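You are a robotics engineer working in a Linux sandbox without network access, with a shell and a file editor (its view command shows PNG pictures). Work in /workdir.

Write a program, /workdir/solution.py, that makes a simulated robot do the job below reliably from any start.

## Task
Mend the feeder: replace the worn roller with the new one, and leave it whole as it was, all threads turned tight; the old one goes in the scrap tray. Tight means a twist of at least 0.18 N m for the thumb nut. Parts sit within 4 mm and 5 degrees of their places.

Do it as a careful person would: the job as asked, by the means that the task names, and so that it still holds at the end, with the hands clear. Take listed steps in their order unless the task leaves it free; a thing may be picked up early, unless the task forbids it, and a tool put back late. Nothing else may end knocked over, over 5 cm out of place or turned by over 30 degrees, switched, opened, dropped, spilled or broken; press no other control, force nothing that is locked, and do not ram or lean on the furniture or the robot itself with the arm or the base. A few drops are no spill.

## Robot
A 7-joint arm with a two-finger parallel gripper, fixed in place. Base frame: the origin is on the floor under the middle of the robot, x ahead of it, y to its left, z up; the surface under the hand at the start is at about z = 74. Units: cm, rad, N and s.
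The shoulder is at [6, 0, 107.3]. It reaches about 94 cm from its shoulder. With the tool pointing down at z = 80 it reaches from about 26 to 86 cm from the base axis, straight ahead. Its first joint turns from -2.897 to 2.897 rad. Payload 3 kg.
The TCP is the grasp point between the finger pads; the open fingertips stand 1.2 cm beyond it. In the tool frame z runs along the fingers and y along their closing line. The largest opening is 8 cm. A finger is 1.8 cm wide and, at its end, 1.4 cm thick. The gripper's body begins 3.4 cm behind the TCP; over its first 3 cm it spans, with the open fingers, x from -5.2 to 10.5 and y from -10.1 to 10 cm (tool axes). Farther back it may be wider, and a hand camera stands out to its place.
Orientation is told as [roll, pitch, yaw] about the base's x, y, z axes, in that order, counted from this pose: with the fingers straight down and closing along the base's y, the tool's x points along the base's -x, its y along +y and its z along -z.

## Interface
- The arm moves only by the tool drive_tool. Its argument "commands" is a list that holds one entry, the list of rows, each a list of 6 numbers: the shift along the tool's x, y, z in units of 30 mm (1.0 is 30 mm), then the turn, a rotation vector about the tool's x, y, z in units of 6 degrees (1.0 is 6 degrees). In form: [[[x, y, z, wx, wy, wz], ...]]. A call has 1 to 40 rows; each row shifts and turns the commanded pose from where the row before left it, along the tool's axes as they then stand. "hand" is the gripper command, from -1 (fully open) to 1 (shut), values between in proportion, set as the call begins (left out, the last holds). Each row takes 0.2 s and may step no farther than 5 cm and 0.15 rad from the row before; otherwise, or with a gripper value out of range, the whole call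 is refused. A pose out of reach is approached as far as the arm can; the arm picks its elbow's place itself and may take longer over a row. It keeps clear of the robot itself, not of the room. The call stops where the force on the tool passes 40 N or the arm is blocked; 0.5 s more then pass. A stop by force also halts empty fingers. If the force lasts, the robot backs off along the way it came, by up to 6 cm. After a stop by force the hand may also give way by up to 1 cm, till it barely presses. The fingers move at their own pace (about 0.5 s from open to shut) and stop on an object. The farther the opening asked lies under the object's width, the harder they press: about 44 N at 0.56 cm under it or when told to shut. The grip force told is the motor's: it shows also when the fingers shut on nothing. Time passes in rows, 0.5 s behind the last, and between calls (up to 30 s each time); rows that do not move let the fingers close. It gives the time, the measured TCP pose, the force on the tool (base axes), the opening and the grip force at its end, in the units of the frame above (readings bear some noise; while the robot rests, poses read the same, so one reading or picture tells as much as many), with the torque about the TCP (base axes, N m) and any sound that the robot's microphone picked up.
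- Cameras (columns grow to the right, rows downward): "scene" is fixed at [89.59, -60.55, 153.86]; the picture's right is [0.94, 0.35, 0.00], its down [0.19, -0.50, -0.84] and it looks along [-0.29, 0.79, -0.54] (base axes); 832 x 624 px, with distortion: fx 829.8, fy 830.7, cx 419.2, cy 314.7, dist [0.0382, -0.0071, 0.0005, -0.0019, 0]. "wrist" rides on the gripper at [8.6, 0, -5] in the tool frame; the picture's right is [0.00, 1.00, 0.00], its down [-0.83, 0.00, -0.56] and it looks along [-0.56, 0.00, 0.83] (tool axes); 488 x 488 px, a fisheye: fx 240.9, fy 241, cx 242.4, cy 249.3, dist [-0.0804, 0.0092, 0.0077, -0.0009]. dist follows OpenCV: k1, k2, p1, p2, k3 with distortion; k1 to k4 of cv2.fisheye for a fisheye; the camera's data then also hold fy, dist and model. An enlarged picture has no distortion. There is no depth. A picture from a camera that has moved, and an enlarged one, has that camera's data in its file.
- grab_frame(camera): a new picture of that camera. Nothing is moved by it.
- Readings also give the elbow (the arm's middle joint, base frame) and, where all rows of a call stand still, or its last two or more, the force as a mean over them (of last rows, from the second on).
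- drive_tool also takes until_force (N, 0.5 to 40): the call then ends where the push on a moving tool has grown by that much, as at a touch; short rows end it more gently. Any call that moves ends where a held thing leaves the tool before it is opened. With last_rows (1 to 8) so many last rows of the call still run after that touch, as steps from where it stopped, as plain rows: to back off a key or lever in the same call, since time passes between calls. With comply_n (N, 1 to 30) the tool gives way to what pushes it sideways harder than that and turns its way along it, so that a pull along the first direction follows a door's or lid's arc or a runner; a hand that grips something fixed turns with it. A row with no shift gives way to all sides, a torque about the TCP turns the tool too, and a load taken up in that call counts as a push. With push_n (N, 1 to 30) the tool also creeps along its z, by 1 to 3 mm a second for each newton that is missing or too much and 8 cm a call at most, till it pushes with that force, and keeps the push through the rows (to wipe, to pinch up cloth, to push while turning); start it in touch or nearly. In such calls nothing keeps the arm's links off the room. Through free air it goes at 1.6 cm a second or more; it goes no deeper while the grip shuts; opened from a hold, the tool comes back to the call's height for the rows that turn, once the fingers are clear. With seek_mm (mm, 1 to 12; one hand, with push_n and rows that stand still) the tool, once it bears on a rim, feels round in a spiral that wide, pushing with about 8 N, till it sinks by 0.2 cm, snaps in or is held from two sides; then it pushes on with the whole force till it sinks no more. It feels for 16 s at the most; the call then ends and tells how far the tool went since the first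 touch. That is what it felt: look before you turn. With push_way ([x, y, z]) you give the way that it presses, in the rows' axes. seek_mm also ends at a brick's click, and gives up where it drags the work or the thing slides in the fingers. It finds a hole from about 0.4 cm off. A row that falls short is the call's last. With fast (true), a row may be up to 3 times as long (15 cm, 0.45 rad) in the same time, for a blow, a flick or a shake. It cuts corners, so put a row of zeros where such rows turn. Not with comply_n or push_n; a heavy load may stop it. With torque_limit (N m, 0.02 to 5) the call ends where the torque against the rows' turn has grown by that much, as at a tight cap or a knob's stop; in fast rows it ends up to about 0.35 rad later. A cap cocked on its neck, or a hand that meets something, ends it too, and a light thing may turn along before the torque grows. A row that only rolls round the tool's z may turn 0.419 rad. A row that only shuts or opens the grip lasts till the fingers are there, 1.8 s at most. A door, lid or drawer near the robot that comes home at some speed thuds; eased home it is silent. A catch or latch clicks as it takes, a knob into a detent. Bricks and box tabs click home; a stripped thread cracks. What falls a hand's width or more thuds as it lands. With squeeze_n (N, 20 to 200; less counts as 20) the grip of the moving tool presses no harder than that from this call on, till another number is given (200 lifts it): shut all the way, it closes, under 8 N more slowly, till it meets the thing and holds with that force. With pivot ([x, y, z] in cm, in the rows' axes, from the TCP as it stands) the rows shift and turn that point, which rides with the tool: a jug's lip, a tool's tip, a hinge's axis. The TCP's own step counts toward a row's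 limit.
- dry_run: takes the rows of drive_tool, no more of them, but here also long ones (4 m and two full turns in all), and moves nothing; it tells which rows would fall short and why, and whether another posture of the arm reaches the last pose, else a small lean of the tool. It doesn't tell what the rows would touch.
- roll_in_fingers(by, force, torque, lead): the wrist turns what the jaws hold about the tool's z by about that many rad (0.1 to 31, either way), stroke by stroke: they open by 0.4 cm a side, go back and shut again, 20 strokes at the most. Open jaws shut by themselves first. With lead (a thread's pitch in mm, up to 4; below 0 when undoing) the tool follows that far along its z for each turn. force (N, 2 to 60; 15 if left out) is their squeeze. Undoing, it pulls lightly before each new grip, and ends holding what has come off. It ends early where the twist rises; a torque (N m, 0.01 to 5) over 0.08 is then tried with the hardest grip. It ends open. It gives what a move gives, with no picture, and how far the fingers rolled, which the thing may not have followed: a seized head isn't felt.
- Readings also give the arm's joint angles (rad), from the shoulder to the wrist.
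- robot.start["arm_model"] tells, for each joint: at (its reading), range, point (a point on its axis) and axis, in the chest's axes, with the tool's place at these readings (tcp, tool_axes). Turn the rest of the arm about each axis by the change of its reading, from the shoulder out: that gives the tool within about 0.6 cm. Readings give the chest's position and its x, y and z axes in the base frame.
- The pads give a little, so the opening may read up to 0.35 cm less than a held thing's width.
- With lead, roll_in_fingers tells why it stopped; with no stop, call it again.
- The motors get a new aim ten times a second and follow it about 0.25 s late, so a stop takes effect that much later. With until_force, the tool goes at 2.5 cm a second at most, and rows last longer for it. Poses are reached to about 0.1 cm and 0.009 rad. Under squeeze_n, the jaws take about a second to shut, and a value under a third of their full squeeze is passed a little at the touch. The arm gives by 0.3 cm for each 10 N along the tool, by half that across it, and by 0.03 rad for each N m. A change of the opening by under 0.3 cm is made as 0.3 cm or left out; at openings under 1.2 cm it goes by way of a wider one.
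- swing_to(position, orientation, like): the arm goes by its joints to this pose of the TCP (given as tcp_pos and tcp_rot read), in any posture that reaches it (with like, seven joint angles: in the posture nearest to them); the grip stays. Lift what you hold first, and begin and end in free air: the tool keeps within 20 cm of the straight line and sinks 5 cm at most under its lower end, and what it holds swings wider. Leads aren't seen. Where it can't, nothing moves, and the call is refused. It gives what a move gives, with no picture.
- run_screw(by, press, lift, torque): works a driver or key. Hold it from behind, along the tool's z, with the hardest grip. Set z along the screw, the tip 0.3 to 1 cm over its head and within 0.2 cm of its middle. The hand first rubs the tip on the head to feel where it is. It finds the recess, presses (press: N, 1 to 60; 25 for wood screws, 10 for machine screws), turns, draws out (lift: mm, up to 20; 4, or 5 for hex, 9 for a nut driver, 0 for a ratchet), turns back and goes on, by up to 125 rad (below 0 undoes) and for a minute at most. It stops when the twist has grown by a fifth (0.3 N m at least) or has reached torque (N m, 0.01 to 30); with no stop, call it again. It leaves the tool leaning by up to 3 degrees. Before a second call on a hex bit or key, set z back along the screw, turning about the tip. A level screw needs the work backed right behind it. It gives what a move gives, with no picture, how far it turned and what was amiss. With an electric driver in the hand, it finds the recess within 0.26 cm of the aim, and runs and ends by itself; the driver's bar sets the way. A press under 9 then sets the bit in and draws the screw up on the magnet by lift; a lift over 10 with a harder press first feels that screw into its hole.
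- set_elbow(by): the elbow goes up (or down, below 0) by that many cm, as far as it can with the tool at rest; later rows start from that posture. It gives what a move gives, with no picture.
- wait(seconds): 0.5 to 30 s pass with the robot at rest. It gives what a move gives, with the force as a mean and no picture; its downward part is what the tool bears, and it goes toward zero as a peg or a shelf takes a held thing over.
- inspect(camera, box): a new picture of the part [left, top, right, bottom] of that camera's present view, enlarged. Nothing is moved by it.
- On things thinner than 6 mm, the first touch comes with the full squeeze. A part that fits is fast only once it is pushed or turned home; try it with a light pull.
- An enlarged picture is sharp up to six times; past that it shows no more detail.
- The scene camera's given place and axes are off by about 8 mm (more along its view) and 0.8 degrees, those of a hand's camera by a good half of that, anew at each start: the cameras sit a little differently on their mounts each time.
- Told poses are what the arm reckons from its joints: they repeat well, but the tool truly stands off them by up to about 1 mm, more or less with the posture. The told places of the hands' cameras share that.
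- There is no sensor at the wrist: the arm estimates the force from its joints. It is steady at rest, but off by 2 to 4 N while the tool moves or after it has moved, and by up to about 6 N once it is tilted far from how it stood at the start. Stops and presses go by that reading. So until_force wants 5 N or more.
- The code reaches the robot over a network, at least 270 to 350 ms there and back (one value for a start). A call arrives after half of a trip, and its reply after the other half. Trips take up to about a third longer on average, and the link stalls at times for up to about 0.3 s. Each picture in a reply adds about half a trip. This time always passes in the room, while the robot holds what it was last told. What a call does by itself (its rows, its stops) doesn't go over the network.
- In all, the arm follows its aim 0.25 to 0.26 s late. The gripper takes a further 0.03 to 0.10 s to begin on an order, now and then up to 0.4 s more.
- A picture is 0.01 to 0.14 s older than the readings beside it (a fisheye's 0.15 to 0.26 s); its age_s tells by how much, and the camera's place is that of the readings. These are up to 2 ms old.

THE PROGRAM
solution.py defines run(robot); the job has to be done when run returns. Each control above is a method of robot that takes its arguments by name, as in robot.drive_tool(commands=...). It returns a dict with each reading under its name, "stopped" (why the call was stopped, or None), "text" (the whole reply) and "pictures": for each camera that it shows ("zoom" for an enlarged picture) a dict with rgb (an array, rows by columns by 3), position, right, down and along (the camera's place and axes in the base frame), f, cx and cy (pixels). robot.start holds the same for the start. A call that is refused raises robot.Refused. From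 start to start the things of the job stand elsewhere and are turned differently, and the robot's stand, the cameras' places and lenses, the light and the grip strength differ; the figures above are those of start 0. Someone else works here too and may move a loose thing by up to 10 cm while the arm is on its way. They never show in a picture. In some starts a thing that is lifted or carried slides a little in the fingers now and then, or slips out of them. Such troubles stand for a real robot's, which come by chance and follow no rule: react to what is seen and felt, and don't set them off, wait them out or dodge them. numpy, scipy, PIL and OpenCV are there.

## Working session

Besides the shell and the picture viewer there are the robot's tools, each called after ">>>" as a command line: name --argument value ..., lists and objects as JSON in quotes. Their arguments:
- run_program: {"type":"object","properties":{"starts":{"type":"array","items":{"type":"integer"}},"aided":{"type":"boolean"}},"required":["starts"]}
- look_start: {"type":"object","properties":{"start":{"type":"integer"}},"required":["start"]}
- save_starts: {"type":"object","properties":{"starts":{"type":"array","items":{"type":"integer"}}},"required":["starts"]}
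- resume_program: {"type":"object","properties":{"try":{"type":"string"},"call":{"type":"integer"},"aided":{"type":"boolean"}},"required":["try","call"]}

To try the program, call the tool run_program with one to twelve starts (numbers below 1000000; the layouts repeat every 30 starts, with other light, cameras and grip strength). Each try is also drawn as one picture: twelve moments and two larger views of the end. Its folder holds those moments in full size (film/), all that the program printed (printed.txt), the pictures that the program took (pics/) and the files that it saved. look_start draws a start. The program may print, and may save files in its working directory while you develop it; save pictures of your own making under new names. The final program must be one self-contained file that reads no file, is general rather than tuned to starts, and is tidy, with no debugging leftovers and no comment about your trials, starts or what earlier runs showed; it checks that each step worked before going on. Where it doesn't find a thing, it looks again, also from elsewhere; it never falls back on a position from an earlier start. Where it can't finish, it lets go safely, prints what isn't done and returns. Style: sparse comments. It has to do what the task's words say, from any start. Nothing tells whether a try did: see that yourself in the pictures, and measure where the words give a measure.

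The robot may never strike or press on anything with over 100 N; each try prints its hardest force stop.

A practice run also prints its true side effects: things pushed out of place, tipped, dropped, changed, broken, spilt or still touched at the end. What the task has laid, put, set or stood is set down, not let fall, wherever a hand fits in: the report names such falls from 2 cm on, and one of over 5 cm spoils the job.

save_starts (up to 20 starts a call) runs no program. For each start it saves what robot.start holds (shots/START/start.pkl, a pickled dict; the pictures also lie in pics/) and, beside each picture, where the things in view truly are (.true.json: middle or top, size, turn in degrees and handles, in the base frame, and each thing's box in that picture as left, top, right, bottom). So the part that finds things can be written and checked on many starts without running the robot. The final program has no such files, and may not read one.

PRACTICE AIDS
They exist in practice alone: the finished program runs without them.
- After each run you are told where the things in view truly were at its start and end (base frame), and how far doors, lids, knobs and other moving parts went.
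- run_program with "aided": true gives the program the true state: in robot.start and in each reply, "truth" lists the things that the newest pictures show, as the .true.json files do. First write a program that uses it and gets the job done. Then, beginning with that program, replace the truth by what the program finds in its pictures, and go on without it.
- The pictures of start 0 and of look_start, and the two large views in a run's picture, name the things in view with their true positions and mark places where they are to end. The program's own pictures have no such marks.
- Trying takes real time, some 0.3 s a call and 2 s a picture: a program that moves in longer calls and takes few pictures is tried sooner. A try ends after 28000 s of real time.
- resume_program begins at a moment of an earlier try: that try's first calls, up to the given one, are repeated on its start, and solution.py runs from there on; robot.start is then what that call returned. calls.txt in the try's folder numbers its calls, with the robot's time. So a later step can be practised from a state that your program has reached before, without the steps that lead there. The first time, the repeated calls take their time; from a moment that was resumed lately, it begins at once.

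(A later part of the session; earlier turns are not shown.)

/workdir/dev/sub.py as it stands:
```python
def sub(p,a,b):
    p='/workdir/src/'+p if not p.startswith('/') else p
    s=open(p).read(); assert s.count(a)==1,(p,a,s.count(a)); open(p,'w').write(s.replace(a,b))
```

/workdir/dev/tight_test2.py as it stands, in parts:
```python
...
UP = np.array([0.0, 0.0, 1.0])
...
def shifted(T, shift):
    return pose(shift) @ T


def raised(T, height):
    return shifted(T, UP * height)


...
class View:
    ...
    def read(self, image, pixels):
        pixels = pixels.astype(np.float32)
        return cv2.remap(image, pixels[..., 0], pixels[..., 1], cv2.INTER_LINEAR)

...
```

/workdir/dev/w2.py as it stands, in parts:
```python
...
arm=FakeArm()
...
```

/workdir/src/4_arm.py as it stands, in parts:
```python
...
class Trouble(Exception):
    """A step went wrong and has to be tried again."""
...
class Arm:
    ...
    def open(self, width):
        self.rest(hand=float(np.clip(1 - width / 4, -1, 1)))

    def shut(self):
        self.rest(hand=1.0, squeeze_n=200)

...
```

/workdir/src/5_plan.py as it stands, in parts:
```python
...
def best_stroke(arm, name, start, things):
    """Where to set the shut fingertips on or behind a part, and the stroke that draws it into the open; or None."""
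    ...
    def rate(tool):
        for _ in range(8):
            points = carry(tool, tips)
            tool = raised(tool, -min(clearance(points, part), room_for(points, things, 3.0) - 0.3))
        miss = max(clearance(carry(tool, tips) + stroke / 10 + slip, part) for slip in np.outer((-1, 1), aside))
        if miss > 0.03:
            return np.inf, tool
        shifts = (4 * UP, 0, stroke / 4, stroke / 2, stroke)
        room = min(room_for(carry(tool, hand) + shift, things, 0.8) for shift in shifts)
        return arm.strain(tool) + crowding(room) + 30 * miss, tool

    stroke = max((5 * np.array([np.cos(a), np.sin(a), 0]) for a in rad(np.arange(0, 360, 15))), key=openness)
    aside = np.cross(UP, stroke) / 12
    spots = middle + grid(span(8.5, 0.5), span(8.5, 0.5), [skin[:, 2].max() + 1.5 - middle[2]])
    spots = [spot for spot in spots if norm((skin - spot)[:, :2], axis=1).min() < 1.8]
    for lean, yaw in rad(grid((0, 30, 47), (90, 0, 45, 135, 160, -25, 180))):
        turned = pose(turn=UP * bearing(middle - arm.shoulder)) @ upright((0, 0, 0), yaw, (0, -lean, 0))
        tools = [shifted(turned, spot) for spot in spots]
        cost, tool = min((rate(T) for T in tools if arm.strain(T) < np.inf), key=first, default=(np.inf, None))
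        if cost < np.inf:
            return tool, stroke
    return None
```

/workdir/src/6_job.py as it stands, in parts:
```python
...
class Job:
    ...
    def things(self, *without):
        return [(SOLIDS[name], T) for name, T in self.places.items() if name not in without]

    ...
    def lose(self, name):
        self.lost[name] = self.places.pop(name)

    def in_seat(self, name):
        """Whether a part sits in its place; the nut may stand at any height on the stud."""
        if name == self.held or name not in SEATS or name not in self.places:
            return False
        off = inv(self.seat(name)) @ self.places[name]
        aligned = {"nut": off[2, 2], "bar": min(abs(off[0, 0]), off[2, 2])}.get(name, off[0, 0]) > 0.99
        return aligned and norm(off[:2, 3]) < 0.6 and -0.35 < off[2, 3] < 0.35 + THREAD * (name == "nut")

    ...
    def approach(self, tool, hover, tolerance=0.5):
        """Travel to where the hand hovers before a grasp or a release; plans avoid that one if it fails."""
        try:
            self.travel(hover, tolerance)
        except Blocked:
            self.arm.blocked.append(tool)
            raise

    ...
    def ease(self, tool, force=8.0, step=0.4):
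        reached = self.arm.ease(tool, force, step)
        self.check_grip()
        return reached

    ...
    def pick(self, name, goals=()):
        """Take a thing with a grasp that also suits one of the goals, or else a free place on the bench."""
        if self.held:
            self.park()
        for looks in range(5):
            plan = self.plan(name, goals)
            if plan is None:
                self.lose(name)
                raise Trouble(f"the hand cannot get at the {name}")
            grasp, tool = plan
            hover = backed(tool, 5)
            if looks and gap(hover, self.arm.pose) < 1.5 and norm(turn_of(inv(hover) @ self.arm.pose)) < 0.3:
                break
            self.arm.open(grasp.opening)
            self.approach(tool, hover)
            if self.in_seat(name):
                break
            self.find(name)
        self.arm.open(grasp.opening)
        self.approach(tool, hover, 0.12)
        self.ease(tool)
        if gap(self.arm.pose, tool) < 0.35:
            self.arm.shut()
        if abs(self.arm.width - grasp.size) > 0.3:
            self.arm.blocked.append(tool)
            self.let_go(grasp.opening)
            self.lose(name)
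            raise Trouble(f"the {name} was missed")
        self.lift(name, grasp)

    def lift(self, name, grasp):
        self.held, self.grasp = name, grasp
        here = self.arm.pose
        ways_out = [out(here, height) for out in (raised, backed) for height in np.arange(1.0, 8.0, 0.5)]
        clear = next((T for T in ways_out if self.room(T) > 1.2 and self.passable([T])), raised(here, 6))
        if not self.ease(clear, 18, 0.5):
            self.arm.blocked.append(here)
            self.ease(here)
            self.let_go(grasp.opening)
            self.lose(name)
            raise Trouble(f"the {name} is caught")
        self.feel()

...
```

```bash
cd /workdir && cat src/3_vision.py
```

```text
# ---------------------------------------------------------------- vision

LYING = (1, 1, 1e-3, 1e-4, 1e-4, 0.2)
FREE = (1, 1, 1, 0.3, 0.3, 0.3)
ON_STUD = (1e-3, 1e-3, 0.5, 1e-4, 1e-4, 1e-4)
IN_HAND = (1, 0.1, 1, 0.003, 0.3, 0.005)


def first(pair):
    return pair[0]


def ramp(x, zero, one):
    return np.clip((x - zero) / (one - zero), 0, 1)


def likeness(rgb, colour, white):
    """How well colours suit a material; they are scaled so that the bench is (1, 1, 1), and clip at white."""
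    hsv = cv2.cvtColor(np.ascontiguousarray(rgb, np.float32), cv2.COLOR_RGB2HSV)
    h, s, v = (hsv[..., 0] + 60) % 360 - 60, hsv[..., 1], hsv[..., 2]
    greenish = ramp(h, 90, 115) * ramp(h, 205, 180)
    if colour == "green":
        return greenish * ramp(s, 0.07, 0.15) * ramp(v, 0.08, 0.15)
    if colour == "red":
        return ramp(h, -22, -12) * ramp(h, 14, 8) * ramp(s, 0.3, 0.45) * ramp(v, 0.15, 0.25)
    if colour == "orange":
        return ramp(h, 10, 15) * ramp(h, 33, 28) * ramp(s, 0.52, 0.66) * ramp(v, 0.3, 0.5)
    if colour == "brass":
        hue = ramp(h, 28, 35) * ramp(h, 75, 62) * ramp(s + ramp(h, 40, 48) / 4, 0.48, 0.6) * ramp(v, 0.1, 0.2)
        level = rgb / white
        glare = ramp(level[..., :2].min(-1), 0.86, 0.93) * (0.4 + 0.6 * ramp(level[..., 1] - level[..., 2], 0.05, 0.15))
        return np.maximum(hue, glare)
    if colour == "wood":
        return ramp(h, 22, 27) * ramp(h, 42, 37) * ramp(s, 0.25, 0.35) * ramp(s, 0.72, 0.6)
    if colour == "paper":
        return ramp(h, 5, 20) * ramp(h, 85, 65) * ramp(s, 0.04, 0.08) * ramp(s, 0.33, 0.25) * ramp(v, 0.45, 0.7)
    if colour == "dark":
        grey = ramp(s * v, 0.16, 0.09) * (1 - greenish * ramp(s, 0.14, 0.3))
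        reddened = ramp(abs(h - 5), 25, 15) * ramp(s, 0.56, 0.42)
        return ramp(v, 1.05, 0.45) * np.maximum(grey, reddened) * ramp(v, 0.02, 0.06)
    if colour == "crease":
        return np.full(h.shape, 0.5)
    if colour == "hole":
        return ramp(v, 1.8, 0.0)
    if colour == "white":
        return ramp(v, 0.6, 1.4) * ramp(s, 0.25, 0.12)
    if colour == "steel":
        return ramp(s, 0.4, 0.2)
    return ramp(s, 0.16, 0.09) * ramp(v, 0.3, 0.45) * ramp(v, 1.7, 1.45)


class View:
    """A picture with its camera; mount is the error of the camera's told place."""

    def __init__(self, picture, mount=None, cover=()):
        self.lens = picture
        self.fisheye = picture.get("model") == "fisheye"
        self.told = np.eye(4)
        self.told[:3] = np.c_[picture["right"], picture["down"], picture["along"], picture["position"]]
        self.told[:3, :3] = Rotation.from_matrix(self.told[:3, :3]).as_matrix()
        self.mount = np.eye(4) if mount is None else mount
        self.cover = list(cover)
        rgb = cv2.GaussianBlur(picture["rgb"].astype(np.float32), (0, 0), 0.6)
        self.rows, self.columns = rgb.shape[:2]
        ground = rgb[:300:3, ::3] if self.fisheye else rgb[self.rows // 3::4, ::4]
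        ground = ground.reshape(-1, 3)
        top = ground.max(1)
        grey = ground[(top > 45) & (top < 240) & (ground.min(1) > 0.7 * top)]
        self.white = 255 / (np.median(grey, 0) if len(grey) > 50 else np.full(3, 128, np.float32))
        self.rgb = rgb * self.white / 255
        self.maps = {}
        self.ghosts = []

    @property
    def camera(self):
        return self.told @ self.mount

    def map(self, colour):
        if colour not in self.maps:
            self.maps[colour] = likeness(self.rgb, colour, self.white)
        return self.maps[colour]

    def bent(self, a):
        k, a2 = self.lens["dist"], a * a
        return a * (1 + a2 * (k[0] + a2 * (k[1] + a2 * (k[2] + a2 * k[3]))))

    def compare(self, earlier, ghosts):
        """Map what differs from an earlier picture from the same place; ghosts account for some of it."""
        lens, angles = self.lens, np.linspace(0, 1.5, 200)
        pixels = grid(np.arange(self.rows), np.arange(self.columns))[:, ::-1]
        flat = (pixels - (lens["cx"], lens["cy"])) / (lens["f"], lens["fy"])
        r = norm(flat, axis=1, keepdims=True) + 1e-9
        a = np.interp(r, self.bent(angles), angles)
        points = carry(self.camera, 38 * np.c_[flat / r * np.sin(a), np.cos(a)])
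        old = earlier.read(earlier.rgb, earlier.project(points).reshape(self.rows, self.columns, 2))
        change = np.maximum(self.rgb - cv2.dilate(old, None), cv2.erode(old, None) - self.rgb).max(2)
        change = cv2.dilate(ramp(change / (0.3 + old.mean(2)), 0.04, 0.15), None)
        edges = change * ramp((cv2.dilate(self.rgb, None) - cv2.erode(self.rgb, None)).max(2), 0.1, 0.2)
        disc = cv2.getStructuringElement(cv2.MORPH_ELLIPSE, (25, 25))
        self.maps["change"] = cv2.morphologyEx(edges, cv2.MORPH_CLOSE, disc) * (0.6 + 0.4 * change)
        self.ghosts = ghosts

    def project(self, points, mount=None):
        q = carry(inv(self.camera if mount is None else self.told @ mount), points)
        x, y, z = q[..., 0], q[..., 1], q[..., 2]
        if self.fisheye:
            r = np.hypot(x, y) + 1e-9
            scale = self.bent(np.minimum(np.arctan2(r, z), 1.5)) / r
            x, y = x * scale, y * scale
        else:
            k = self.lens.get("dist", np.zeros(5))
            z = np.maximum(z, 0.8 * np.hypot(x, y) + 1e-6)
            x, y = x / z, y / z
            r2 = x * x + y * y
            scale = 1 + r2 * (k[0] + r2 * (k[1] + r2 * k[4]))
            x, y = (x * scale + 2 * k[2] * x * y + k[3] * (r2 + 2 * x * x),
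                    y * scale + 2 * k[3] * x * y + k[2] * (r2 + 2 * y * y))
        lens = self.lens
        return np.stack([lens["f"] * x + lens["cx"], lens.get("fy", lens["f"]) * y + lens["cy"]], -1)

    def inside(self, pixels):
        x, y = pixels[..., 0], pixels[..., 1]
        ok = (x > 3) & (y > 3) & (x < self.columns - 4) & (y < self.rows - 4)
        if self.fisheye:
            ok &= np.hypot(x - self.lens["cx"], y - self.lens["cy"]) < self.columns / 2 - 8
        return ok

    def read(self, image, pixels):
        pixels = pixels.astype(np.float32)
        return cv2.remap(image, pixels[..., 0], pixels[..., 1], cv2.INTER_LINEAR)

    def shows(self, colour, points):
        pixels = self.project(points)
        inside = self.inside(pixels)
        column, row = (np.rint(pixels).astype(int) * inside[:, None]).T
        return np.where(inside, self.map(colour)[row, column], np.nan)

    def hidden(self, points, things=(), own=None):
        eye = self.camera[:3, 3]
        out = np.zeros(len(points), bool)
        for parts, T in [*self.cover, *things]:
            local_eye = carry(inv(T), eye)
            rays = carry(inv(T), points) - local_eye
            limit = 1 - 0.06 / norm(rays, axis=1)
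            for part in parts:
                if part.solid and part is not own:
                    out |= part.entry(local_eye, rays) < limit
        return out

    def sees(self, points, things=()):
        return self.inside(self.project(points)) & ~self.hidden(points, things)


def match_edges(view, parts, T, reach, others):
    """Pair points of the model's outlines with the likeliest edge within reach pixels."""
    eye = carry(inv(T), view.camera[:3, 3])
    steps = span(reach + 3, 0.5)
    found = []
    for part in parts:
        if not part.weight:
            continue
        points, tangents = part.outline(eye, 3.0 / view.lens["f"])
        world = carry(T, points)
        seen = view.inside(view.project(world)) & ~view.hidden(world, [(parts, T), *others], part)
        if not seen.any():
            continue
        points, tangents, world = points[seen], tangents[seen], world[seen]
        pixels = view.project(world)
        along = view.project(carry(T, points + 0.01 * tangents)) - pixels
        along /= norm(along, axis=1, keepdims=True) + 1e-12
        normals = along[:, ::-1] * [1, -1]
        inward = view.project(carry(T, points + 0.01 * (part.middle - points))) - pixels
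        normals *= -np.sign((normals * inward).sum(1, keepdims=True))
        line = pixels[:, None] + normals[:, None] * steps[:, None]
        rgb = sum(view.read(view.rgb, line + k * along[:, None]) for k in (-1, 0, 1)) / 3
        change = rgb[:, 7:-5] - rgb[:, 5:-7]
        tint = change - change.mean(2, keepdims=True)
        strength = np.sqrt((change ** 2).mean(2) + 6 * (tint ** 2).mean(2))
        suits = likeness(rgb, part.colour, view.white)
        within, beyond = suits[:, 2:-10], suits[:, 10:-2]
        fitting = within * (1 - (0.5 if part.colour == "steel" else 0.9) * beyond)
        peak = (strength >= np.roll(strength, 1, 1)) & (strength > np.roll(strength, -1, 1))
        peak[:, [0, -1]] = False
        score = peak * fitting * strength / (strength + 0.08) * np.exp(-(steps[6:-6] / reach) ** 2)
        k = np.clip(score.argmax(1), 1, score.shape[1] - 2)
        i = np.arange(len(k))
        a, b, c = strength[i, k - 1], strength[i, k], strength[i, k + 1]
        offset = steps[6:-6][k] + 0.25 * np.clip((a - c) / np.minimum(a - 2 * b + c, -1e-9), -1, 1)
        trust = (score[i, k] > 0.03) * ramp(b, 0.015, 0.08) * ramp(fitting[i, k], 0.0, 0.4)
        found.append((points, pixels + normals * offset[:, None], normals, trust, np.full(len(k), part.weight)))
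    return [np.concatenate(column) for column in zip(*found)]


def fit(views, parts, guess, sway, reaches=(8, 5, 3, 2, 2), others=(), axes=np.eye(4), calibrate=False):
    """Refine a pose on the edges in the views; sway says how far it may stray along and about the axes.

    Returns the pose and the share of the outline that was found in place."""
    sway = np.r_[sway, [0.5] * 3 + [0.012] * 3] if calibrate else np.asarray(sway, float)
    mount = views[0].mount
    x = np.zeros(len(sway))
    if calibrate:
        x[6:] = np.r_[mount[:3, 3], turn_of(mount)]
    frame = pose(guess[:3, 3], turn_of(axes))
    share = 0.0

    def moved(x):
        return frame @ pose(x[:3], x[3:6]) @ inv(frame) @ guess

    def errors(x):
        T = moved(x)
        lens = pose(x[6:9], x[9:]) if calibrate else None
        return np.concatenate([((view.project(carry(T, m[0]), lens) - m[1]) * m[2]).sum(1) for view, m in pairs])

    for reach in reaches:
        T = moved(x)
        pairs = [(view, match_edges(view, parts, T, reach, others)) for view in views]
        pairs = [pair for pair in pairs if pair[1]]
        if not pairs:
            return T, 0.0
        trust, weight = (np.concatenate([m[k] for _, m in pairs]) for k in (3, 4))
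        for _ in range(4):
            e = errors(x)
            J = np.stack([(errors(x + d) - e) / 1e-4 for d in np.eye(len(x)) * 1e-4], 1)
            w = trust * weight / (1 + (e / (0.3 * reach)) ** 2) ** 2
            x -= np.linalg.solve(J.T @ (J * w[:, None]) + np.diag(sway ** -2), J.T @ (w * e) + x / sway ** 2)
        if calibrate:
            mount[:] = pose(x[6:9], x[9:])
        share = (weight * (trust > 0.3) * (np.abs(errors(x)) < 1.0)).sum() / weight.sum()
    return moved(x), share


def peaks(field, radius, count):
    """Flat indices of the strongest patches of about that radius, in cells."""
    blob = ndimage.gaussian_filter(field, 0.6 * radius) - ndimage.gaussian_filter(field, 1.3 * radius)
    found = np.flatnonzero((blob >= ndimage.maximum_filter(blob, 7)) & (blob > 0.03))
    return found[np.argsort(-blob.ravel()[found])[:count]]


def patches(view, name, things, count):
    """Places on the bench where an upright thing's colour shows as a patch of about its size."""
    colour, radius = LOOKS[name][:2]
    ticks = span(90, 1.0)
    points = grid(ticks, ticks, [BENCH + STANDING[name][0]]) + (35, 20, 0)
    plan = np.nan_to_num(view.shows(colour, points)) * (norm(points[:, :2], axis=1) < 115)
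    lit = np.flatnonzero(plan > 0.1)
    plan[lit[view.hidden(points[lit], things)]] = 0
    return points[peaks(plan.reshape(len(ticks), -1), radius, count)]


def best_shift(view, parts, colour, T, shifts, things):
    """Slide a rendering of the model over the bench; returns the best score and its pose."""
    eye = view.camera[:3, 3]
    corners = carry(T, np.vstack([part.corners for part in parts]))
    level = corners[:, 2].mean()
    shadow = eye + (corners - eye) * ((level - eye[2]) / np.minimum(corners[:, 2] - eye[2], -1))[:, None]
    low, high = shadow.min(0)[:2], shadow.max(0)[:2]
    low, high = low - 0.12 * (high - low).max(), high + 0.12 * (high - low).max()
    n = 28
    xy = grid(np.linspace(low[0], high[0], n), np.linspace(low[1], high[1], n))
    rays = np.c_[xy, np.full(n * n, level)] - eye
    solid = [part for part in parts if part.colour in ("green", "red", "orange", "brass", "wood", "paper",
                                                       "dark", "white", "steel")]
    depth = np.array([part.entry(carry(inv(T), eye), rays @ T[:3, :3]) for part in solid])
    hit = np.isfinite(depth.min(0))
    shown = np.where(hit, np.array([part.colour for part in solid])[depth.argmin(0)], "")
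    points = eye + rays * np.where(hit, depth.min(0), 1)[:, None]
    key = (shown == colour).reshape(n, n).astype(np.uint8)
    rim = (cv2.dilate(key, np.ones((5, 5))) > key).ravel()
    used = rim | (hit & (shown != "steel"))
    used[used] = view.sees(points[used], things)
    if (used & (shown == colour)).sum() <= 0.3 * key.sum():
        return 0.0, T
    pixels = view.project(points[used] + shifts[:, None])
    shown, rim = shown[used], rim[used]
    groups = [view.read(view.map(c), pixels[:, shown == c]) for c in set(shown) - {"", "steel"}]
    if rim.any():
        groups.append(1 - view.read(view.map(colour), pixels[:, rim]))
    weights = np.array([group.shape[1] for group in groups]) ** 0.4
    scores = np.exp(weights @ np.log([0.03 + group.mean(1) for group in groups]) / weights.sum())
    return scores.max(), shifted(T, shifts[scores.argmax()])


def flat_shifts(reach, step):
    return grid(span(reach, step), span(reach, step), [0.0])


def candidates(view, name, parts, things=(), count=4):
    """Rough poses of an upright thing, the likeliest first."""
    (colour, radius), yaws = LOOKS[name][:2], STANDING[name][1]
    found = []
    for patch in patches(view, name, things, count):
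        T = max((best_shift(view, parts, colour, on_bench(*patch[:2], rad(yaw)), flat_shifts(0.8 * radius, radius / 5),
                            things) for yaw in range(0, yaws, 15)), key=first)[1]
        found.append(max((best_shift(view, parts, colour, spun(T, rad(yaw)), flat_shifts(radius / 5, radius / 15),
                                     things) for yaw in span(9, 3)), key=first))
    return [T for score, T in sorted(found, key=first, reverse=True) if score > 0.6]


def resemblance(view, name, T, things):
    return best_shift(view, MODELS[name], LOOKS[name].colour, T, np.zeros((1, 3)), things)[0]


def evidence(views, name, T, share, things):
    """How sure a fit is, by the share of its outline that was found and by the colours within and around it."""
    alike = [resemblance(view, name, T, things) for view in views]
    weight = LOOKS[name].weight
    return (share > 0.2) * ((1 - weight) * share + weight * np.mean(sorted(alike)[-3:]))


def confirm(views, name, guess, things):
    """The refined pose of a thing that lies about as guessed, or None."""
    rival = best_shift(views[0], MODELS[name], LOOKS[name].colour, guess, flat_shifts(6, 0.4), things)[1]
    fits = [fit(views, MODELS[name], T, LYING, others=things) for T in (guess, rival)]
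    score, T = max(((evidence(views, name, T, share, things), T) for T, share in fits), key=first)
    return T if score > LOOKS[name].least and gap(T, guess) < 2 else None


def spot(view, name, things):
    """The pose of an upright thing, or None."""
    found = (confirm([view], name, guess, things) for guess in candidates(view, name, MODELS[name], things)[:2])
    return next((T for T in found if T is not None), None)


def shown(view, name, T, things):
    return view.sees(carry(T, thing_skin(name)[::3]), things).mean()


def agreement(views, cue, points, things):
    """How well the views agree on the cue at each point, leaving out what known things hide or explain."""
    values = np.array([view.shows(cue, points) for view in views])
    lit = np.flatnonzero(((values > 0.3).sum(0) >= 2) & (points[:, 2] > BENCH))
    values = values[:, lit]
    alike = [([part for part in parts if part.colour == cue], T) for parts, T in things]
    for view, row in zip(views, values):
        beyond = 3 * points[lit] - 2 * view.camera[:3, 3]
        explained = view.hidden(beyond, view.ghosts if cue == "change" else alike)
        row[view.hidden(points[lit], things) | explained] = np.nan
    count = np.isfinite(values).sum(0)
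    field = np.zeros(len(points))
    field[lit] = (count >= 2) * (np.nansum(values, 0) / (count + 0.2)) ** 2
    return field


def suspects(views, name, cue, feeder, things):
    """The middles of patches on and around the feeder where a part may lie."""
    ticks = [span(50, 0.7), span(40, 0.7) - 5, np.arange(-3.0, 14.0, 0.7)]
    points = carry(feeder, grid(*ticks))
    field = agreement(views, cue, points, things) * (norm(points[:, :2], axis=1) < 105)
    volume = field.reshape([len(t) for t in ticks])
    smooth = ndimage.gaussian_filter(volume, 1.0)
    found = []
    for peak in peaks(volume, LOOKS[name].radius / 0.7, 6):
        labels = ndimage.label(smooth > 0.4 * smooth.flat[peak])[0].ravel()
        patch = (labels == labels[peak]) & (norm(points - points[peak], axis=1) < length(name))
        middle = np.average(points[patch], 0, field[patch] + 1e-6)
        if all(norm(middle - other) > 3 for other in found):
            found.append(middle)
    return found[:3]


def attitudes(views, name, cue, point, things, count=4):
    """Poses near the point at which the part's body fills the shape that the views agree on."""
    body, step = MODELS[name][0], LOOKS[name].radius / 4
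    probes = cube(12, 1.5 * step)
    depth = body.distance(probes + body.middle)
    inner, outer = depth < 0, abs(depth - 0.9) < 0.6 * step
    weights = inner / inner.sum() - 0.5 * outer / outer.sum()
    probes, weights = probes[inner | outer], weights[inner | outer]
    shifts = cube(6 * step, step if name == "nut" else 2 * step)
    reach = norm(probes, axis=1).max() + 7 * step
    points = point + cube(reach, step)
    field = agreement(views, cue, points, things)
    strides = len(span(reach, step)) ** np.array([2, 1, 0])
    centres = len(points) // 2 + np.rint(shifts / step).astype(int) @ strides
    axis = 2 if name == "nut" else 0
    found = []
    for rise in rad(np.arange(0, 91, 10)):
        for yaw in np.linspace(0, 2 * np.pi, int(36 * np.cos(rise)) + 1, endpoint=False):
            turn = pose(turn=UP * yaw) @ pose(turn=(0, np.pi / 2 - rise if axis else -rise, 0))
            T = shifted(turn, point) @ pose(-body.middle)
            lowest = carry(T, thing_skin(name))[:, 2].min() + shifts[:, 2] - BENCH
            scores = field[centres[:, None] + np.rint(carry(turn, probes) / step).astype(int) @ strides] @ weights
            scores -= ramp(lowest, -step, -3) + 0.05 * ramp(lowest, step, 3) + 0.1 * rise * (name != "nut")
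            found.append((scores.max(), shifted(T, shifts[scores.argmax()])))
    kept = []
    for _, T in sorted(found, key=first, reverse=True):
        if len(kept) < count and all(abs(T[:3, axis] @ other[:3, axis]) < 0.95 for other in kept):
            kept.append(T)
    return [twin for T in kept for twin in twins(name, T)]


def twins(name, T):
    """The poses in which the part's body fills about the same space."""
    turns = {"bar": [(roll, 0, 0) for roll in rad(np.arange(0, 360, 30))], "nut": [(0, 0, 0), (np.pi, 0, 0)]}
    middle = MODELS[name][0].middle
    return [T @ pose(middle, turn) @ pose(-middle) for turn in turns.get(name, [(0, 0, 0), np.pi * UP])]


def locate(views, name, guesses, things):
    """The pose of a part that lies in any way near one of the guesses, or None."""

    def judge(guess):
        T, share = fit(views, MODELS[name], guess, FREE, (12, 8, 5, 3, 2, 2), things)
        afloat = abs(room_for(carry(T, thing_skin(name)), things, 1.0))
        return evidence(views, name, T, share, things) - 0.12 * max(afloat - 0.15, 0), T

    best = max(map(judge, guesses), key=first)
    for _ in range(4):
        score, T = best
        nudged = [T @ pose((x, 0, 0)) for x in span(length(name) / 5, 1.2) if x]
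        nudged += [moved for s in (-0.6, 0.6) for moved in (T @ pose((0, s, 0)), T @ pose((0, 0, s)), spun(T, 0.4 * s))]
        best = max(best, *map(judge, twins(name, T) + nudged), key=first)
        if best[0] < score + 0.02:
            break
    return best[1] if best[0] > LOOKS[name].least + 0.05 else None


def board_guess(views, feeder):
    """The instruction board behind the feeder, by the step from paper to bench along its rim."""
    across, up = span(20, 2), np.arange(2.0, 15.0, 2.0)
    slope = unit((0, 13.4, 26.5))
    rim = np.vstack([np.outer(across, (1, 0, 0)), *[np.outer(up, slope) + (21 * s, 0, 0) for s in (-1, 1)]])
    inward = np.vstack([np.tile(slope, (len(across), 1)), *[np.tile((-s, 0, 0), (len(up), 1)) for s in (-1, 1)]])
    shifts = grid(span(20, 0.7), span(9, 0.7), [0.0]) @ feeder[:3, :3].T
    best = (0.0, None)
    for yaw in span(16, 2):
        T = feeder @ pose((0, 16, 0), (0, 0, rad(yaw)))
        score = 0
        for view in views:
            inner, outer = (view.project(carry(T, rim + k * inward) + shifts[:, None]) for k in (0.8, -1.0))
            step = view.read(view.map("paper"), inner) - view.read(view.map("paper"), outer)
            score = score + (step * view.inside(inner) * view.inside(outer)).mean(1) / len(views)
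        if score.max() > best[0]:
            best = (score.max(), shifted(T, shifts[score.argmax()]))
    return best
```

```bash
cd /workdir && cat dev/w1.py | head -60; cat dev/debug.py; cat dev/brief.sh dev/sum.sh; ls runs | tail -8; timeout 550 python3 dev/w2.py
```

```text
exec(open('dev/lib.py').read())
import json
from PIL import Image
def pic(run,n):
    d=f'runs/{run}/pics/{n:03d}_wrist'
    j=json.load(open(d+'.json')); j['rgb']=np.array(Image.open(d+'.png').convert('RGB'))
    v=View(j); v.cover=[(hand_parts(8.0),v.told@inv(CAM))]; return v
class FakeArm(Arm):
    def __init__(s): s.shoulder=np.array([6,0,107.3]); s.blocked=[]
if __name__=='__main__':
    vs=[pic('067_start602',n) for n in (370,372,374,376)]
    F=on_bench(57.63,50.56,rad(-45)); tray=on_bench(75.7,38.1,rad(-28))
    things=[(SOLIDS['feeder'],F),(SOLIDS['tray'],tray),(SOLIDS['bar'],F@SEATS['bar']),(SOLIDS['new roller'],F@SEATS['new roller'])]
    p=np.array([63.9,38.7,75.8])
    T=locate(vs,'nut',attitudes(vs,'nut','brass',p,things),things)
    print(T); T[:3,3]=p
    print(clearance(carry(T,thing_skin('nut')),things), (inv(F)@T).round(2))
    pickle.dump((T,F,tray),open('dev/w602.pkl','wb'))


# ==== DEBUG (dev only)
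import pickle as _pk, time as _tm, traceback as _tb, builtins as _bi
_LOG=open('log.txt','w'); _J={}; _N=[0]; _TR={}
_DROPS=__DROPS__
np.set_printoptions(suppress=True,linewidth=220,precision=2)
def _log(*a):
    _LOG.write(' '.join(str(x) for x in a)+'\n'); _LOG.flush()
def _rel(T):
    if T is None: return 'None'
    F=_J['j'].places.get('feeder',np.eye(4)); E=inv(F)@T
    return f"{E[:3,3]} x{E[:3,0]} z{E[:3,2]}"
def _rt(T):
    F=_J['j'].places.get('feeder',np.eye(4)); p=posture(T)
    return f"{(inv(F)@T)[:3,3]} lean {np.degrees(norm(p[3:6])):.0f} w {p[6]:.2f}"
def _truth(n):
    t=_TR.get({'nut':'thumb nut','bar':'pressure bar','tray':'scrap tray','cradle':'roller cradle'}.get(n,n))
    if not t: return ''
    F=_J['j'].places['feeder']
    return f"TRUE {carry(inv(F),t['centre'])} yaw {t['yaw']-np.degrees(heading(F)):.0f} tilt {t.get('tilt')} z {t.get('foot_top_z')}"
class _Rob:
    def __init__(s,r):
        s.r=r; s.start=r.start; s.Refused=r.Refused; s.n=0; s.drops=dict(_DROPS)
        s.rng=np.random.default_rng(int(r.start['pictures']['wrist']['rgb'].astype(int).sum()))
    def __getattr__(s,name):
        f=getattr(s.r,name)
        def g(**k):
            j=_J['j']
            if name=='drive_tool' and j.held and 'hand' not in k and s.drops.get(j.held,0)>0:
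                rows=k['commands'][0]; L=np.cumsum([3*norm(x[:3]) for x in rows]); at=s.rng.exponential(s.drops['mean'])
                if at<L[-1]:
                    i=int(np.searchsorted(L,at)); s.drops[j.held]-=1
                    if i: g0=f(**{**k,'commands':[rows[:i]]}); s.n+=1
                    f(commands=[rows[i:i+2]],hand=float(max(1-(j.arm.width+1.0)/4,-1))); s.n+=1
                    _log('INJECT drop',j.held); k=dict(commands=[[[0.0]*6]*3],hand=1.0)
            s.n+=1; r=f(**k)
            for t in r.get('truth',[]):
                if 'centre' in t: _TR[t['name']]=t
            if name=='grab_frame':
                _N[0]=s.n
                _pk.dump(dict(pictures=r['pictures'],mount=j.mount.copy(),pose=j.arm.pose,width=j.arm.width,places=dict(j.places),held=j.held,grasp=None if j.grasp is None else tuple(j.grasp),truth=r.get('truth',[])),open(f'v{s.n:03d}.pkl','wb'))
                _log(f'  #{s.n} pic',k['camera'])
            else:
                T=pose(r["tcp_pos"], Rotation.from_euler("xyz", r["tcp_rot"]).as_rotvec()) @ DOWN
                o={a:round(b,2) for a,b in k.items() if a in('hand','until_force','by')}
                extra=[l for l in r['text'].splitlines() if l.startswith(('sound','stops so','fingers rolled','heard')) or 'short' in l or 'reach' in l]
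                _log(f"  #{s.n} t{r['time_s']} {name[:5]} {len(k['commands'][0]) if 'commands' in k else ''} {o or ''} -> {_rt(T)} F{r['contact_force']} Mz {r['moment'][2]} w{r['gripper_width']} g{r['grasp_force']} J{np.array(r['joint angles']).round(1)} {(r['stopped'] or '')[:60]} {extra or ''}")
            return r
        return g
def _wrap(cls,name,show=None):
    f=getattr(cls,name)
    def g(self,*a,**k):
        _log(f'{name}',*[x for x in a if isinstance(x,str)]) if show is None else None
        r=f(self,*a,**k)
        if show: _log(f'{name}',show(self,r,*a))
        return r
    setattr(cls,name,g)
for _n in 'survey pick park bring set_down unscrew take_off scrap refit screw_on withdraw lift let_go take_stock lose'.split(): _wrap(Job,_n)
_fit=fit; _LAST={}
def fit(*a,**k):
    r=_fit(*a,**k); _LAST['fit']=r; _LAST.setdefault('all',[]).append(round(float(r[1]),2)); return r
def _shares():
    a=_LAST['all']; return f"{a[0]} best {max(a)} of {len(a)}"
_feel=Job.feel
def _f(s): _LAST['all']=[]; return _feel(s)
Job.feel=_f
_res=resemblance
def resemblance(view,name,T,things):
    r=_res(view,name,T,things); _LAST.setdefault('res',[]).append(round(float(r),2)); return r
_chk=Job.check
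def _c(s,name,view,*a):
    _LAST['all']=[]; _LAST['res']=[]; K=s.places[name]; sh=max(shown(v,name,K,s.things(name)) for v in view); _chk(s,name,view,*a)
    _log(f"check {name} shown {sh:.2f} share {(_LAST['all']+[-1])[0]:.2f} res {(_LAST['res']+[-1])[0]:.2f} {_rel(s.places.get(name,K))} rival {_LAST['all'][1:]}{_LAST['res'][1:]} {'LOST' if name in s.lost else ''} {_truth(name)}")
Job.check=_c
_sus=suspects
def suspects(views,name,cue,F,*a):
    t=_tm.time(); r=_sus(views,name,cue,F,*a); _log('suspects',name,str(carry(inv(F),r) if r else r).replace('\n',''),f'{_tm.time()-t:.1f}s',_truth(name)); return r
_ev=evidence
def evidence(*a):
    r=_ev(*a); _LAST.setdefault('ev',[]).append(round(float(r),2)); return r
_loc=locate
def locate(views,name,*a):
    t=_tm.time(); _LAST['ev']=[]; r=_loc(views,name,*a); _log('locate',name,f'#{_N[0]}',_rel(r),'ev',max(_LAST['ev']),'of',len(_LAST['ev']),f'{_tm.time()-t:.1f}s',_truth(name)); return r
_wrap(Job,'calibrate',lambda s,r,*a:f"share {r:.2f} F {s.places['feeder'][:3,3]} {np.degrees(heading(s.places['feeder'])):.2f} mount {s.mount[:3,3]} {np.degrees(turn_of(s.mount))}")
_wrap(Job,'search',lambda s,r,n,*a:f"{n} {_rel(r)} {_truth(n)}")
_wrap(Job,'feel',lambda s,r,*a:f"{s.held} share {_shares()} tool-in-thing {s.grasp.tool[:3,3]} z{s.grasp.tool[:3,2]} at {_rel(s.places[s.held])}")
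_wrap(Job,'tighten',lambda s,r,*a:f"{r:.2f}")
_wrap(Job,'nut_height',lambda s,r,*a:f"{r:.2f}")
_bg=best_grasp
def best_grasp(arm,name,*a):
    t=_tm.time(); r=_bg(arm,name,*a)
    _log('plan',name,None if r is None else f"cost {r[0].cost:.1f} at {r[0].tool[:3,3]} z {r[0].tool[:3,2]} open {r[0].opening:.1f} tool {_rt(r[1])}",f'{_tm.time()-t:.1f}s'); return r
_init=Job.__init__
def _i(s,r): _J['j']=s; _init(s,r)
Job.__init__=_i
def print(*a): _bi.print(*a); _log('PRINT',*a)
_run=run
def run(robot):
    try: _run(_Rob(robot))
    except Exception: _log(_tb.format_exc()); raise
#!/bin/sh
# troubles only
for r in /workdir/runs/$1*; do echo "== $(basename $r)"; grep -E "LOST|^locate|PRINT|INJECT|swing|plan .* None|^tighten|Error" $r/log.txt | sed 's/  */ /g' | cut -c1-${2:-170}; done
#!/bin/sh
# brief log: dev/sum.sh 025_start16
grep -v -E "^  #|^calibrate|^let_go|^lift|^take_stock|^bring|^set_down|^nut_height" /workdir/runs/$1/log.txt | awk '!/^check/ || /LOST/' | cut -c1-${2:-190}
067_start609
067_start610
067_start611
068_start604
069_start605
070_start608
071_start609
072_start610
602 grasp True 1.1 s rel [-0.5  -0.48  2.76] z [-0.  0. -1.] y [-0.83 -0.56  0.  ] stroke [-4.3 -2.5  0. ] miss 0.0 stretch 60.69 room 0.47
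602 flipped grasp False 4.7 s no stroke
610 grasp False 2.0 s rel [-1.14 -3.97  3.09] z [ 0.7   0.21 -0.68] y [ 0.05 -0.97 -0.25] stroke [-4.8 -1.3  0. ] miss 0.09 stretch 71.28 room 0.55
520 grasp False 0.8 s rel [-2.51 -5.09  0.68] z [ 0.48  0.13 -0.87] y [-0.84 -0.22 -0.5 ] stroke [-5.  0.  0.] miss 0.24 stretch 71.12 room 0.47
r92 y0 grasp True 0.8 s rel [-1.95 -1.19  3.65] z [ 0.48  0.15 -0.87] y [-0.82 -0.27 -0.5 ] stroke [-4.8 -1.3  0. ] miss -0.0 stretch 71.66 room 2
r93.5 y0 grasp False 0.7 s rel [-5.45 -2.19  1.44] z [ 0.48  0.15 -0.87] y [-0.82 -0.26 -0.5 ] stroke [-4.8 -1.3  0. ] miss 0.01 stretch 69.97 room 1.24
r95 y0 grasp False 0.7 s rel [-5.45 -2.19  1.44] z [ 0.48  0.15 -0.87] y [-0.83 -0.26 -0.5 ] stroke [-4.8 -1.3  0. ] miss 0.01 stretch 71.37 room 1.24
r92 y45 grasp False 1.6 s rel [-1.48 -6.04  1.38] z [ 0.47  0.16 -0.87] y [ 0.02 -0.99 -0.17] stroke [-4.8 -1.3  0. ] miss -0.24 stretch 71.28 room 1.44
r93.5 y45 grasp False 1.5 s rel [-0.98 -3.04  3.77] z [ 0.69  0.23 -0.68] y [-0.65 -0.21 -0.73] stroke [-4.8 -1.3  0. ] miss 0.02 stretch 71.71 room 0.55
r95 y45 grasp False 1.6 s no stroke
r92 y90 grasp False 2.6 s no stroke
r93.5 y90 grasp False 1.8 s no stroke
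r95 y90 grasp False 1.2 s no stroke
r92 y135 grasp False 0.9 s rel [-3.96  3.02  2.76] z [ 0.47  0.16 -0.87] y [-0.82 -0.28 -0.5 ] stroke [-4.8 -1.3  0. ] miss -0.21 stretch 71.34 room 2
r93.5 y135 grasp False 0.8 s rel [-4.46  1.52  2.59] z [ 0.47  0.16 -0.87] y [-0.82 -0.27 -0.5 ] stroke [-4.8 -1.3  0. ] miss -0.27 stretch 71.79 room 2
r95 y135 grasp False 1.6 s rel [-4.96  2.52  2.66] z [ 0.7   0.23 -0.68] y [-0.31  0.95  0.  ] stroke [-4.8 -1.3  0. ] miss -0.2 stretch 71.41 room 0.72
r92 y180 grasp True 1.0 s rel [-5.05 -0.81  2.74] z [ 0.48  0.15 -0.87] y [-0.82 -0.27 -0.5 ] stroke [-4.8 -1.3  0. ] miss -0.36 stretch 69.08 room 2
r93.5 y180 grasp False 0.9 s rel [-5.05 -0.81  2.74] z [ 0.48  0.15 -0.87] y [-0.82 -0.26 -0.5 ] stroke [-4.8 -1.3  0. ] miss -0.37 stretch 70.47 room 2
r95 y180 grasp False 0.8 s rel [-6.05 -2.81  2.47] z [ 0.48  0.15 -0.87] y [-0.83 -0.26 -0.5 ] stroke [-4.8 -1.3  0. ] miss 0.0 stretch 70.4 room 2
```

```bash
cd /workdir && python3 - <<'E'
exec(open('dev/sub.py').read())
sub('5_plan.py','for slip in np.outer((-1, 1), aside))','for slip in slips)')
sub('5_plan.py','    aside = np.cross(UP, stroke) / 12\n','    slips = np.outer((0, -1, 1), np.cross(UP, stroke) / 16)\n')
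sub('6_job.py','''            if plan is None:
                self.lose(name)
                raise Trouble(f"the hand cannot get at the {name}")
''','''            if plan is None:
                self.draw_out(name)
                self.lose(name)
                raise Trouble(f"the hand cannot get at the {name}")
''')
sub('6_job.py','''    def lift(self, name, grasp):
''','''    def draw_out(self, name):
        """Draw a loose part that is wedged or too far away into the open with the fingertips."""
        plan = None if self.in_seat(name) else best_stroke(self.arm, name, self.places[name], self.things(name))
        if plan is not None:
            tool, stroke = plan
            self.arm.shut()
            self.approach(tool, raised(tool, 4), 0.12)
            self.ease(raised(tool, -0.25), 7, 0.3)
            self.ease(shifted(self.arm.pose, stroke), 15)
            self.ease(raised(self.arm.pose, 4), 15)

    def lift(self, name, grasp):
''')
E
timeout 550 python3 dev/w2.py | head -12; sed -i "s/let_go take_stock lose'/let_go take_stock lose draw_out'/" dev/debug.py; ./build.sh; tail -5 runs/067_start610/printed.txt; grep -c . runs/067_start610/calls.txt; cat runs/067_start602/printed.txt
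```

```text
602 grasp True 1.2 s rel [-0.5  -0.48  2.76] z [-0.  0. -1.] y [-0.83 -0.56  0.  ] stroke [-4.3 -2.5  0. ] miss 0.0 stretch 60.69 room 0.47
602 flipped grasp False 4.9 s no stroke
610 grasp False 2.4 s no stroke
520 grasp False 2.8 s rel [-0.01 -4.59  3.01] z [ 0.71  0.18 -0.68] y [0.05 0.95 0.31] stroke [-5.  0.  0.] miss 0.02 stretch 71.44 room 0.58
r92 y0 grasp True 0.9 s rel [-5.45 -1.19  1.61] z [ 0.48  0.15 -0.87] y [-0.82 -0.27 -0.5 ] stroke [-4.8 -1.3  0. ] miss 0.01 stretch 68.85 room 1.4
r93.5 y0 grasp False 0.7 s rel [-5.45 -1.19  1.61] z [ 0.48  0.15 -0.87] y [-0.82 -0.26 -0.5 ] stroke [-4.8 -1.3  0. ] miss 0.01 stretch 70.23 room 1.4
r95 y0 grasp False 0.6 s rel [-5.45 -1.19  1.61] z [ 0.48  0.15 -0.87] y [-0.83 -0.26 -0.5 ] stroke [-4.8 -1.3  0. ] miss 0.01 stretch 71.62 room 1.4
r92 y45 grasp False 0.8 s rel [-0.98 -5.54  1.6 ] z [ 0.47  0.16 -0.87] y [-0.82 -0.27 -0.5 ] stroke [-4.8 -1.3  0. ] miss -0.24 stretch 71.82 room 0.45
r93.5 y45 grasp False 1.7 s rel [-1.48 -2.04  3.39] z [ 0.69  0.23 -0.68] y [-0.31  0.95  0.  ] stroke [-4.8 -1.3  0. ] miss -0.01 stretch 71.63 room 0.49
r95 y45 grasp False 1.7 s no stroke
r92 y90 grasp False 2.3 s rel [ 0.69 -4.45  2.66] z [ 0.69  0.23 -0.68] y [-0.23 -0.82 -0.52] stroke [-4.8 -1.3  0. ] miss 0.02 stretch 71.82 room 0.51
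r93.5 y90 grasp False 1.8 s no stroke
Trying to fit the new roller: the hand cannot get at the new roller.
Trying to fit the new roller: the hand cannot get at the new roller.
Trying to fit the new roller: the hand cannot get at the new roller.
Trying to fit the new roller: the hand cannot get at the new roller.
Not done: fit the new roller; put the pressure bar back; screw the thumb nut on tight.
258
Trying to take the thumb nut off: the nut slipped out of the fingers.
Trying to fit the new roller: the new roller slipped out of the fingers.
Trying to screw the thumb nut on tight: the hand cannot get at the nut.
Trying to screw the thumb nut on tight: the hand cannot get at the nut.
Trying to screw the thumb nut on tight: the hand cannot get at the nut.
Trying to screw the thumb nut on tight: the hand cannot get at the nut.
Trying to screw the thumb nut on tight: the hand cannot get at the nut.
Trying to screw the thumb nut on tight: the hand cannot get at the nut.
Not done: screw the thumb nut on tight.
```

```bash
cd /workdir && sed -i 's/if miss > 0.03:/if miss > 0.15:/' src/5_plan.py && timeout 550 python3 dev/w2.py; ./build.sh
```

```text
602 grasp True 1.2 s rel [-0.5  -0.48  2.76] z [-0.  0. -1.] y [-0.83 -0.56  0.  ] stroke [-4.3 -2.5  0. ] miss 0.0 stretch 60.69 room 0.47
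602 flipped grasp False 1.6 s rel [-0.42 -0.51  2.43] z [-0.  0. -1.] y [-0.83 -0.56  0.  ] stroke [-4.3 -2.5  0. ] miss 0.09 stretch 60.79 room 0.37
610 grasp False 1.7 s rel [-1.14 -2.47  3.76] z [ 0.7   0.21 -0.68] y [-0.65 -0.2  -0.73] stroke [-4.8 -1.3  0. ] miss 0.08 stretch 71.45 room 0.54
520 grasp False 2.1 s rel [-0.01 -3.59  3.74] z [ 0.71  0.18 -0.68] y [-0.66 -0.17 -0.73] stroke [-5.  0.  0.] miss 0.13 stretch 71.45 room 0.53
r92 y0 grasp True 0.9 s rel [-5.45 -1.19  1.61] z [ 0.48  0.15 -0.87] y [-0.82 -0.27 -0.5 ] stroke [-4.8 -1.3  0. ] miss 0.01 stretch 68.85 room 1.4
r93.5 y0 grasp False 0.7 s rel [-5.45 -1.19  1.61] z [ 0.48  0.15 -0.87] y [-0.82 -0.26 -0.5 ] stroke [-4.8 -1.3  0. ] miss 0.01 stretch 70.23 room 1.4
r95 y0 grasp False 0.7 s rel [-6.45 -1.19  1.09] z [ 0.48  0.15 -0.87] y [-0.83 -0.26 -0.5 ] stroke [-4.8 -1.3  0. ] miss 0.06 stretch 70.81 room 0.89
r92 y45 grasp False 0.7 s rel [-1.48 -5.04  2.13] z [ 0.47  0.16 -0.87] y [-0.82 -0.27 -0.5 ] stroke [-4.8 -1.3  0. ] miss 0.01 stretch 71.36 room 1.12
r93.5 y45 grasp False 1.4 s rel [-1.48 -2.04  3.76] z [ 0.69  0.23 -0.68] y [-0.65 -0.21 -0.73] stroke [-4.8 -1.3  0. ] miss 0.07 stretch 71.52 room 0.55
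r95 y45 grasp False 1.5 s no stroke
r92 y90 grasp False 1.8 s rel [-0.31 -0.45  3.39] z [ 0.69  0.23 -0.68] y [-0.32  0.95  0.  ] stroke [-4.8 -1.3  0. ] miss 0.11 stretch 71.78 room 1.44
r93.5 y90 grasp False 1.7 s no stroke
r95 y90 grasp False 1.2 s no stroke
r92 y135 grasp False 0.9 s rel [-3.96  3.02  2.76] z [ 0.47  0.16 -0.87] y [-0.82 -0.28 -0.5 ] stroke [-4.8 -1.3  0. ] miss -0.21 stretch 71.34 room 2
r93.5 y135 grasp False 0.7 s rel [-4.46  1.52  2.59] z [ 0.47  0.16 -0.87] y [-0.82 -0.27 -0.5 ] stroke [-4.8 -1.3  0. ] miss -0.27 stretch 71.79 room 2
r95 y135 grasp False 1.4 s rel [-5.46  3.52  3.3 ] z [ 0.7   0.23 -0.68] y [-0.65 -0.21 -0.73] stroke [-4.8 -1.3  0. ] miss 0.02 stretch 71.11 room 0.08
r92 y180 grasp True 1.0 s rel [-5.05 -0.81  2.74] z [ 0.48  0.15 -0.87] y [-0.82 -0.27 -0.5 ] stroke [-4.8 -1.3  0. ] miss -0.36 stretch 69.08 room 2
r93.5 y180 grasp False 0.8 s rel [-5.05 -0.81  2.74] z [ 0.48  0.15 -0.87] y [-0.82 -0.26 -0.5 ] stroke [-4.8 -1.3  0. ] miss -0.37 stretch 70.47 room 2
r95 y180 grasp False 0.7 s rel [-6.05 -2.81  2.47] z [ 0.48  0.15 -0.87] y [-0.83 -0.26 -0.5 ] stroke [-4.8 -1.3  0. ] miss 0.0 stretch 70.4 room 2
```

>>> run_program --starts '[610,520,602]'

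```text
start 610: the program ran to its end; ended at 902 s after 283 calls; force stops 0; side effects: none; picture: runs/073_start610/film.png
truly, at the start (base frame, cm): new roller middle [88.0, 24.8, 76.0], turned -85.0 degrees; pressure bar middle [71.5, -5.0, 82.5], turned -90.0 degrees; thumb nut middle [71.5, -13.8, 83.2], turned -90.0 degrees; worn roller middle [71.5, -5.5, 78.5], turned -90.0 degrees; scrap tray top [76.0, -31.7, 74.4], turned -78.0 degrees
truly, at the end (base frame, cm): new roller middle [71.5, -5.7, 78.5], turned -90.0 degrees; pressure bar middle [71.6, -5.0, 82.5], turned -90.0 degrees; thumb nut middle [71.5, -13.8, 83.2], turned -136.0 degrees; worn roller middle [76.4, -31.7, 76.4], turned -78.0 degrees; scrap tray top [76.0, -31.7, 74.4], turned -78.0 degrees; roller cradle middle [62.9, 11.4, 75.8], turned -100.0 degrees; leaflet middle [97.3, -5.8, 87.3], turned -88.0 degrees
Trying to put the pressure bar back: the bar slipped out of the fingers.
The feeder is mended.

start 520: the program ran to its end; ended at 895 s after 282 calls; force stops 0; side effects: none; picture: runs/073_start520/film.png
truly, at the start (base frame, cm): new roller middle [88.0, 24.8, 76.0], turned -85.0 degrees; pressure bar middle [71.5, -5.0, 82.5], turned -90.0 degrees; thumb nut middle [71.5, -13.8, 83.2], turned -90.0 degrees; worn roller middle [71.5, -5.5, 78.5], turned -90.0 degrees; scrap tray top [76.0, -31.8, 74.4], turned -78.0 degrees; roller cradle middle [62.9, 11.4, 75.8], turned -100.0 degrees
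truly, at the end (base frame, cm): new roller middle [71.5, -5.6, 78.5], turned -90.0 degrees; pressure bar middle [71.5, -4.9, 82.5], turned -90.0 degrees; thumb nut middle [71.5, -13.8, 83.2], turned -137.0 degrees; worn roller middle [76.1, -31.8, 76.4], turned -78.0 degrees; scrap tray top [76.0, -31.7, 74.4], turned -78.0 degrees; roller cradle middle [62.9, 11.4, 75.8], turned -100.0 degrees; leaflet middle [97.3, -5.8, 87.3], turned -88.0 degrees
Trying to screw the thumb nut on tight: the nut slipped out of the fingers.
The feeder is mended.

start 602: the program ran to its end; ended at 1551 s after 578 calls; force stops 0; side effects: wf nut on the floor; picture: runs/073_start602/film.png
truly, at the start (base frame, cm): new roller middle [38.4, 47.4, 76.0], turned -26.0 degrees; pressure bar middle [57.6, 50.6, 82.5], turned -45.0 degrees; thumb nut middle [63.9, 44.3, 83.2], turned -45.0 degrees; worn roller middle [58.0, 50.2, 78.5], turned -45.0 degrees; scrap tray top [75.5, 38.1, 74.4], turned -29.0 degrees
truly, at the end (base frame, cm): new roller middle [58.1, 50.1, 78.5], turned -45.0 degrees; pressure bar middle [57.7, 50.6, 82.5], turned -45.0 degrees; worn roller middle [75.6, 38.0, 76.4], turned -29.0 degrees; scrap tray top [75.6, 38.1, 74.4], turned -29.0 degrees; roller cradle middle [43.9, 70.4, 75.8], turned -54.0 degrees; leaflet middle [82.5, 60.3, 87.3], turned -43.0 degrees
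Trying to take the thumb nut off: the nut slipped out of the fingers.
Trying to take the thumb nut off: the nut was not found.
Trying to take the thumb nut off: the nut was not found.
Trying to take the thumb nut off: the nut was not found.
Trying to take the thumb nut off: the nut was not found.
Trying to screw the thumb nut on tight: the hand cannot get at the nut.
Trying to screw the thumb nut on tight: the hand cannot get at the nut.
Trying to screw the thumb nut on tight: the hand cannot get at the nut.
Trying to screw the thumb nut on tight: the hand cannot get at the nut.
Trying to screw the thumb nut on tight: the hand cannot get at the nut.
Trying to screw the thumb nut on tight: the hand cannot get at the nut.
Not done: screw the thumb nut on tight.
```

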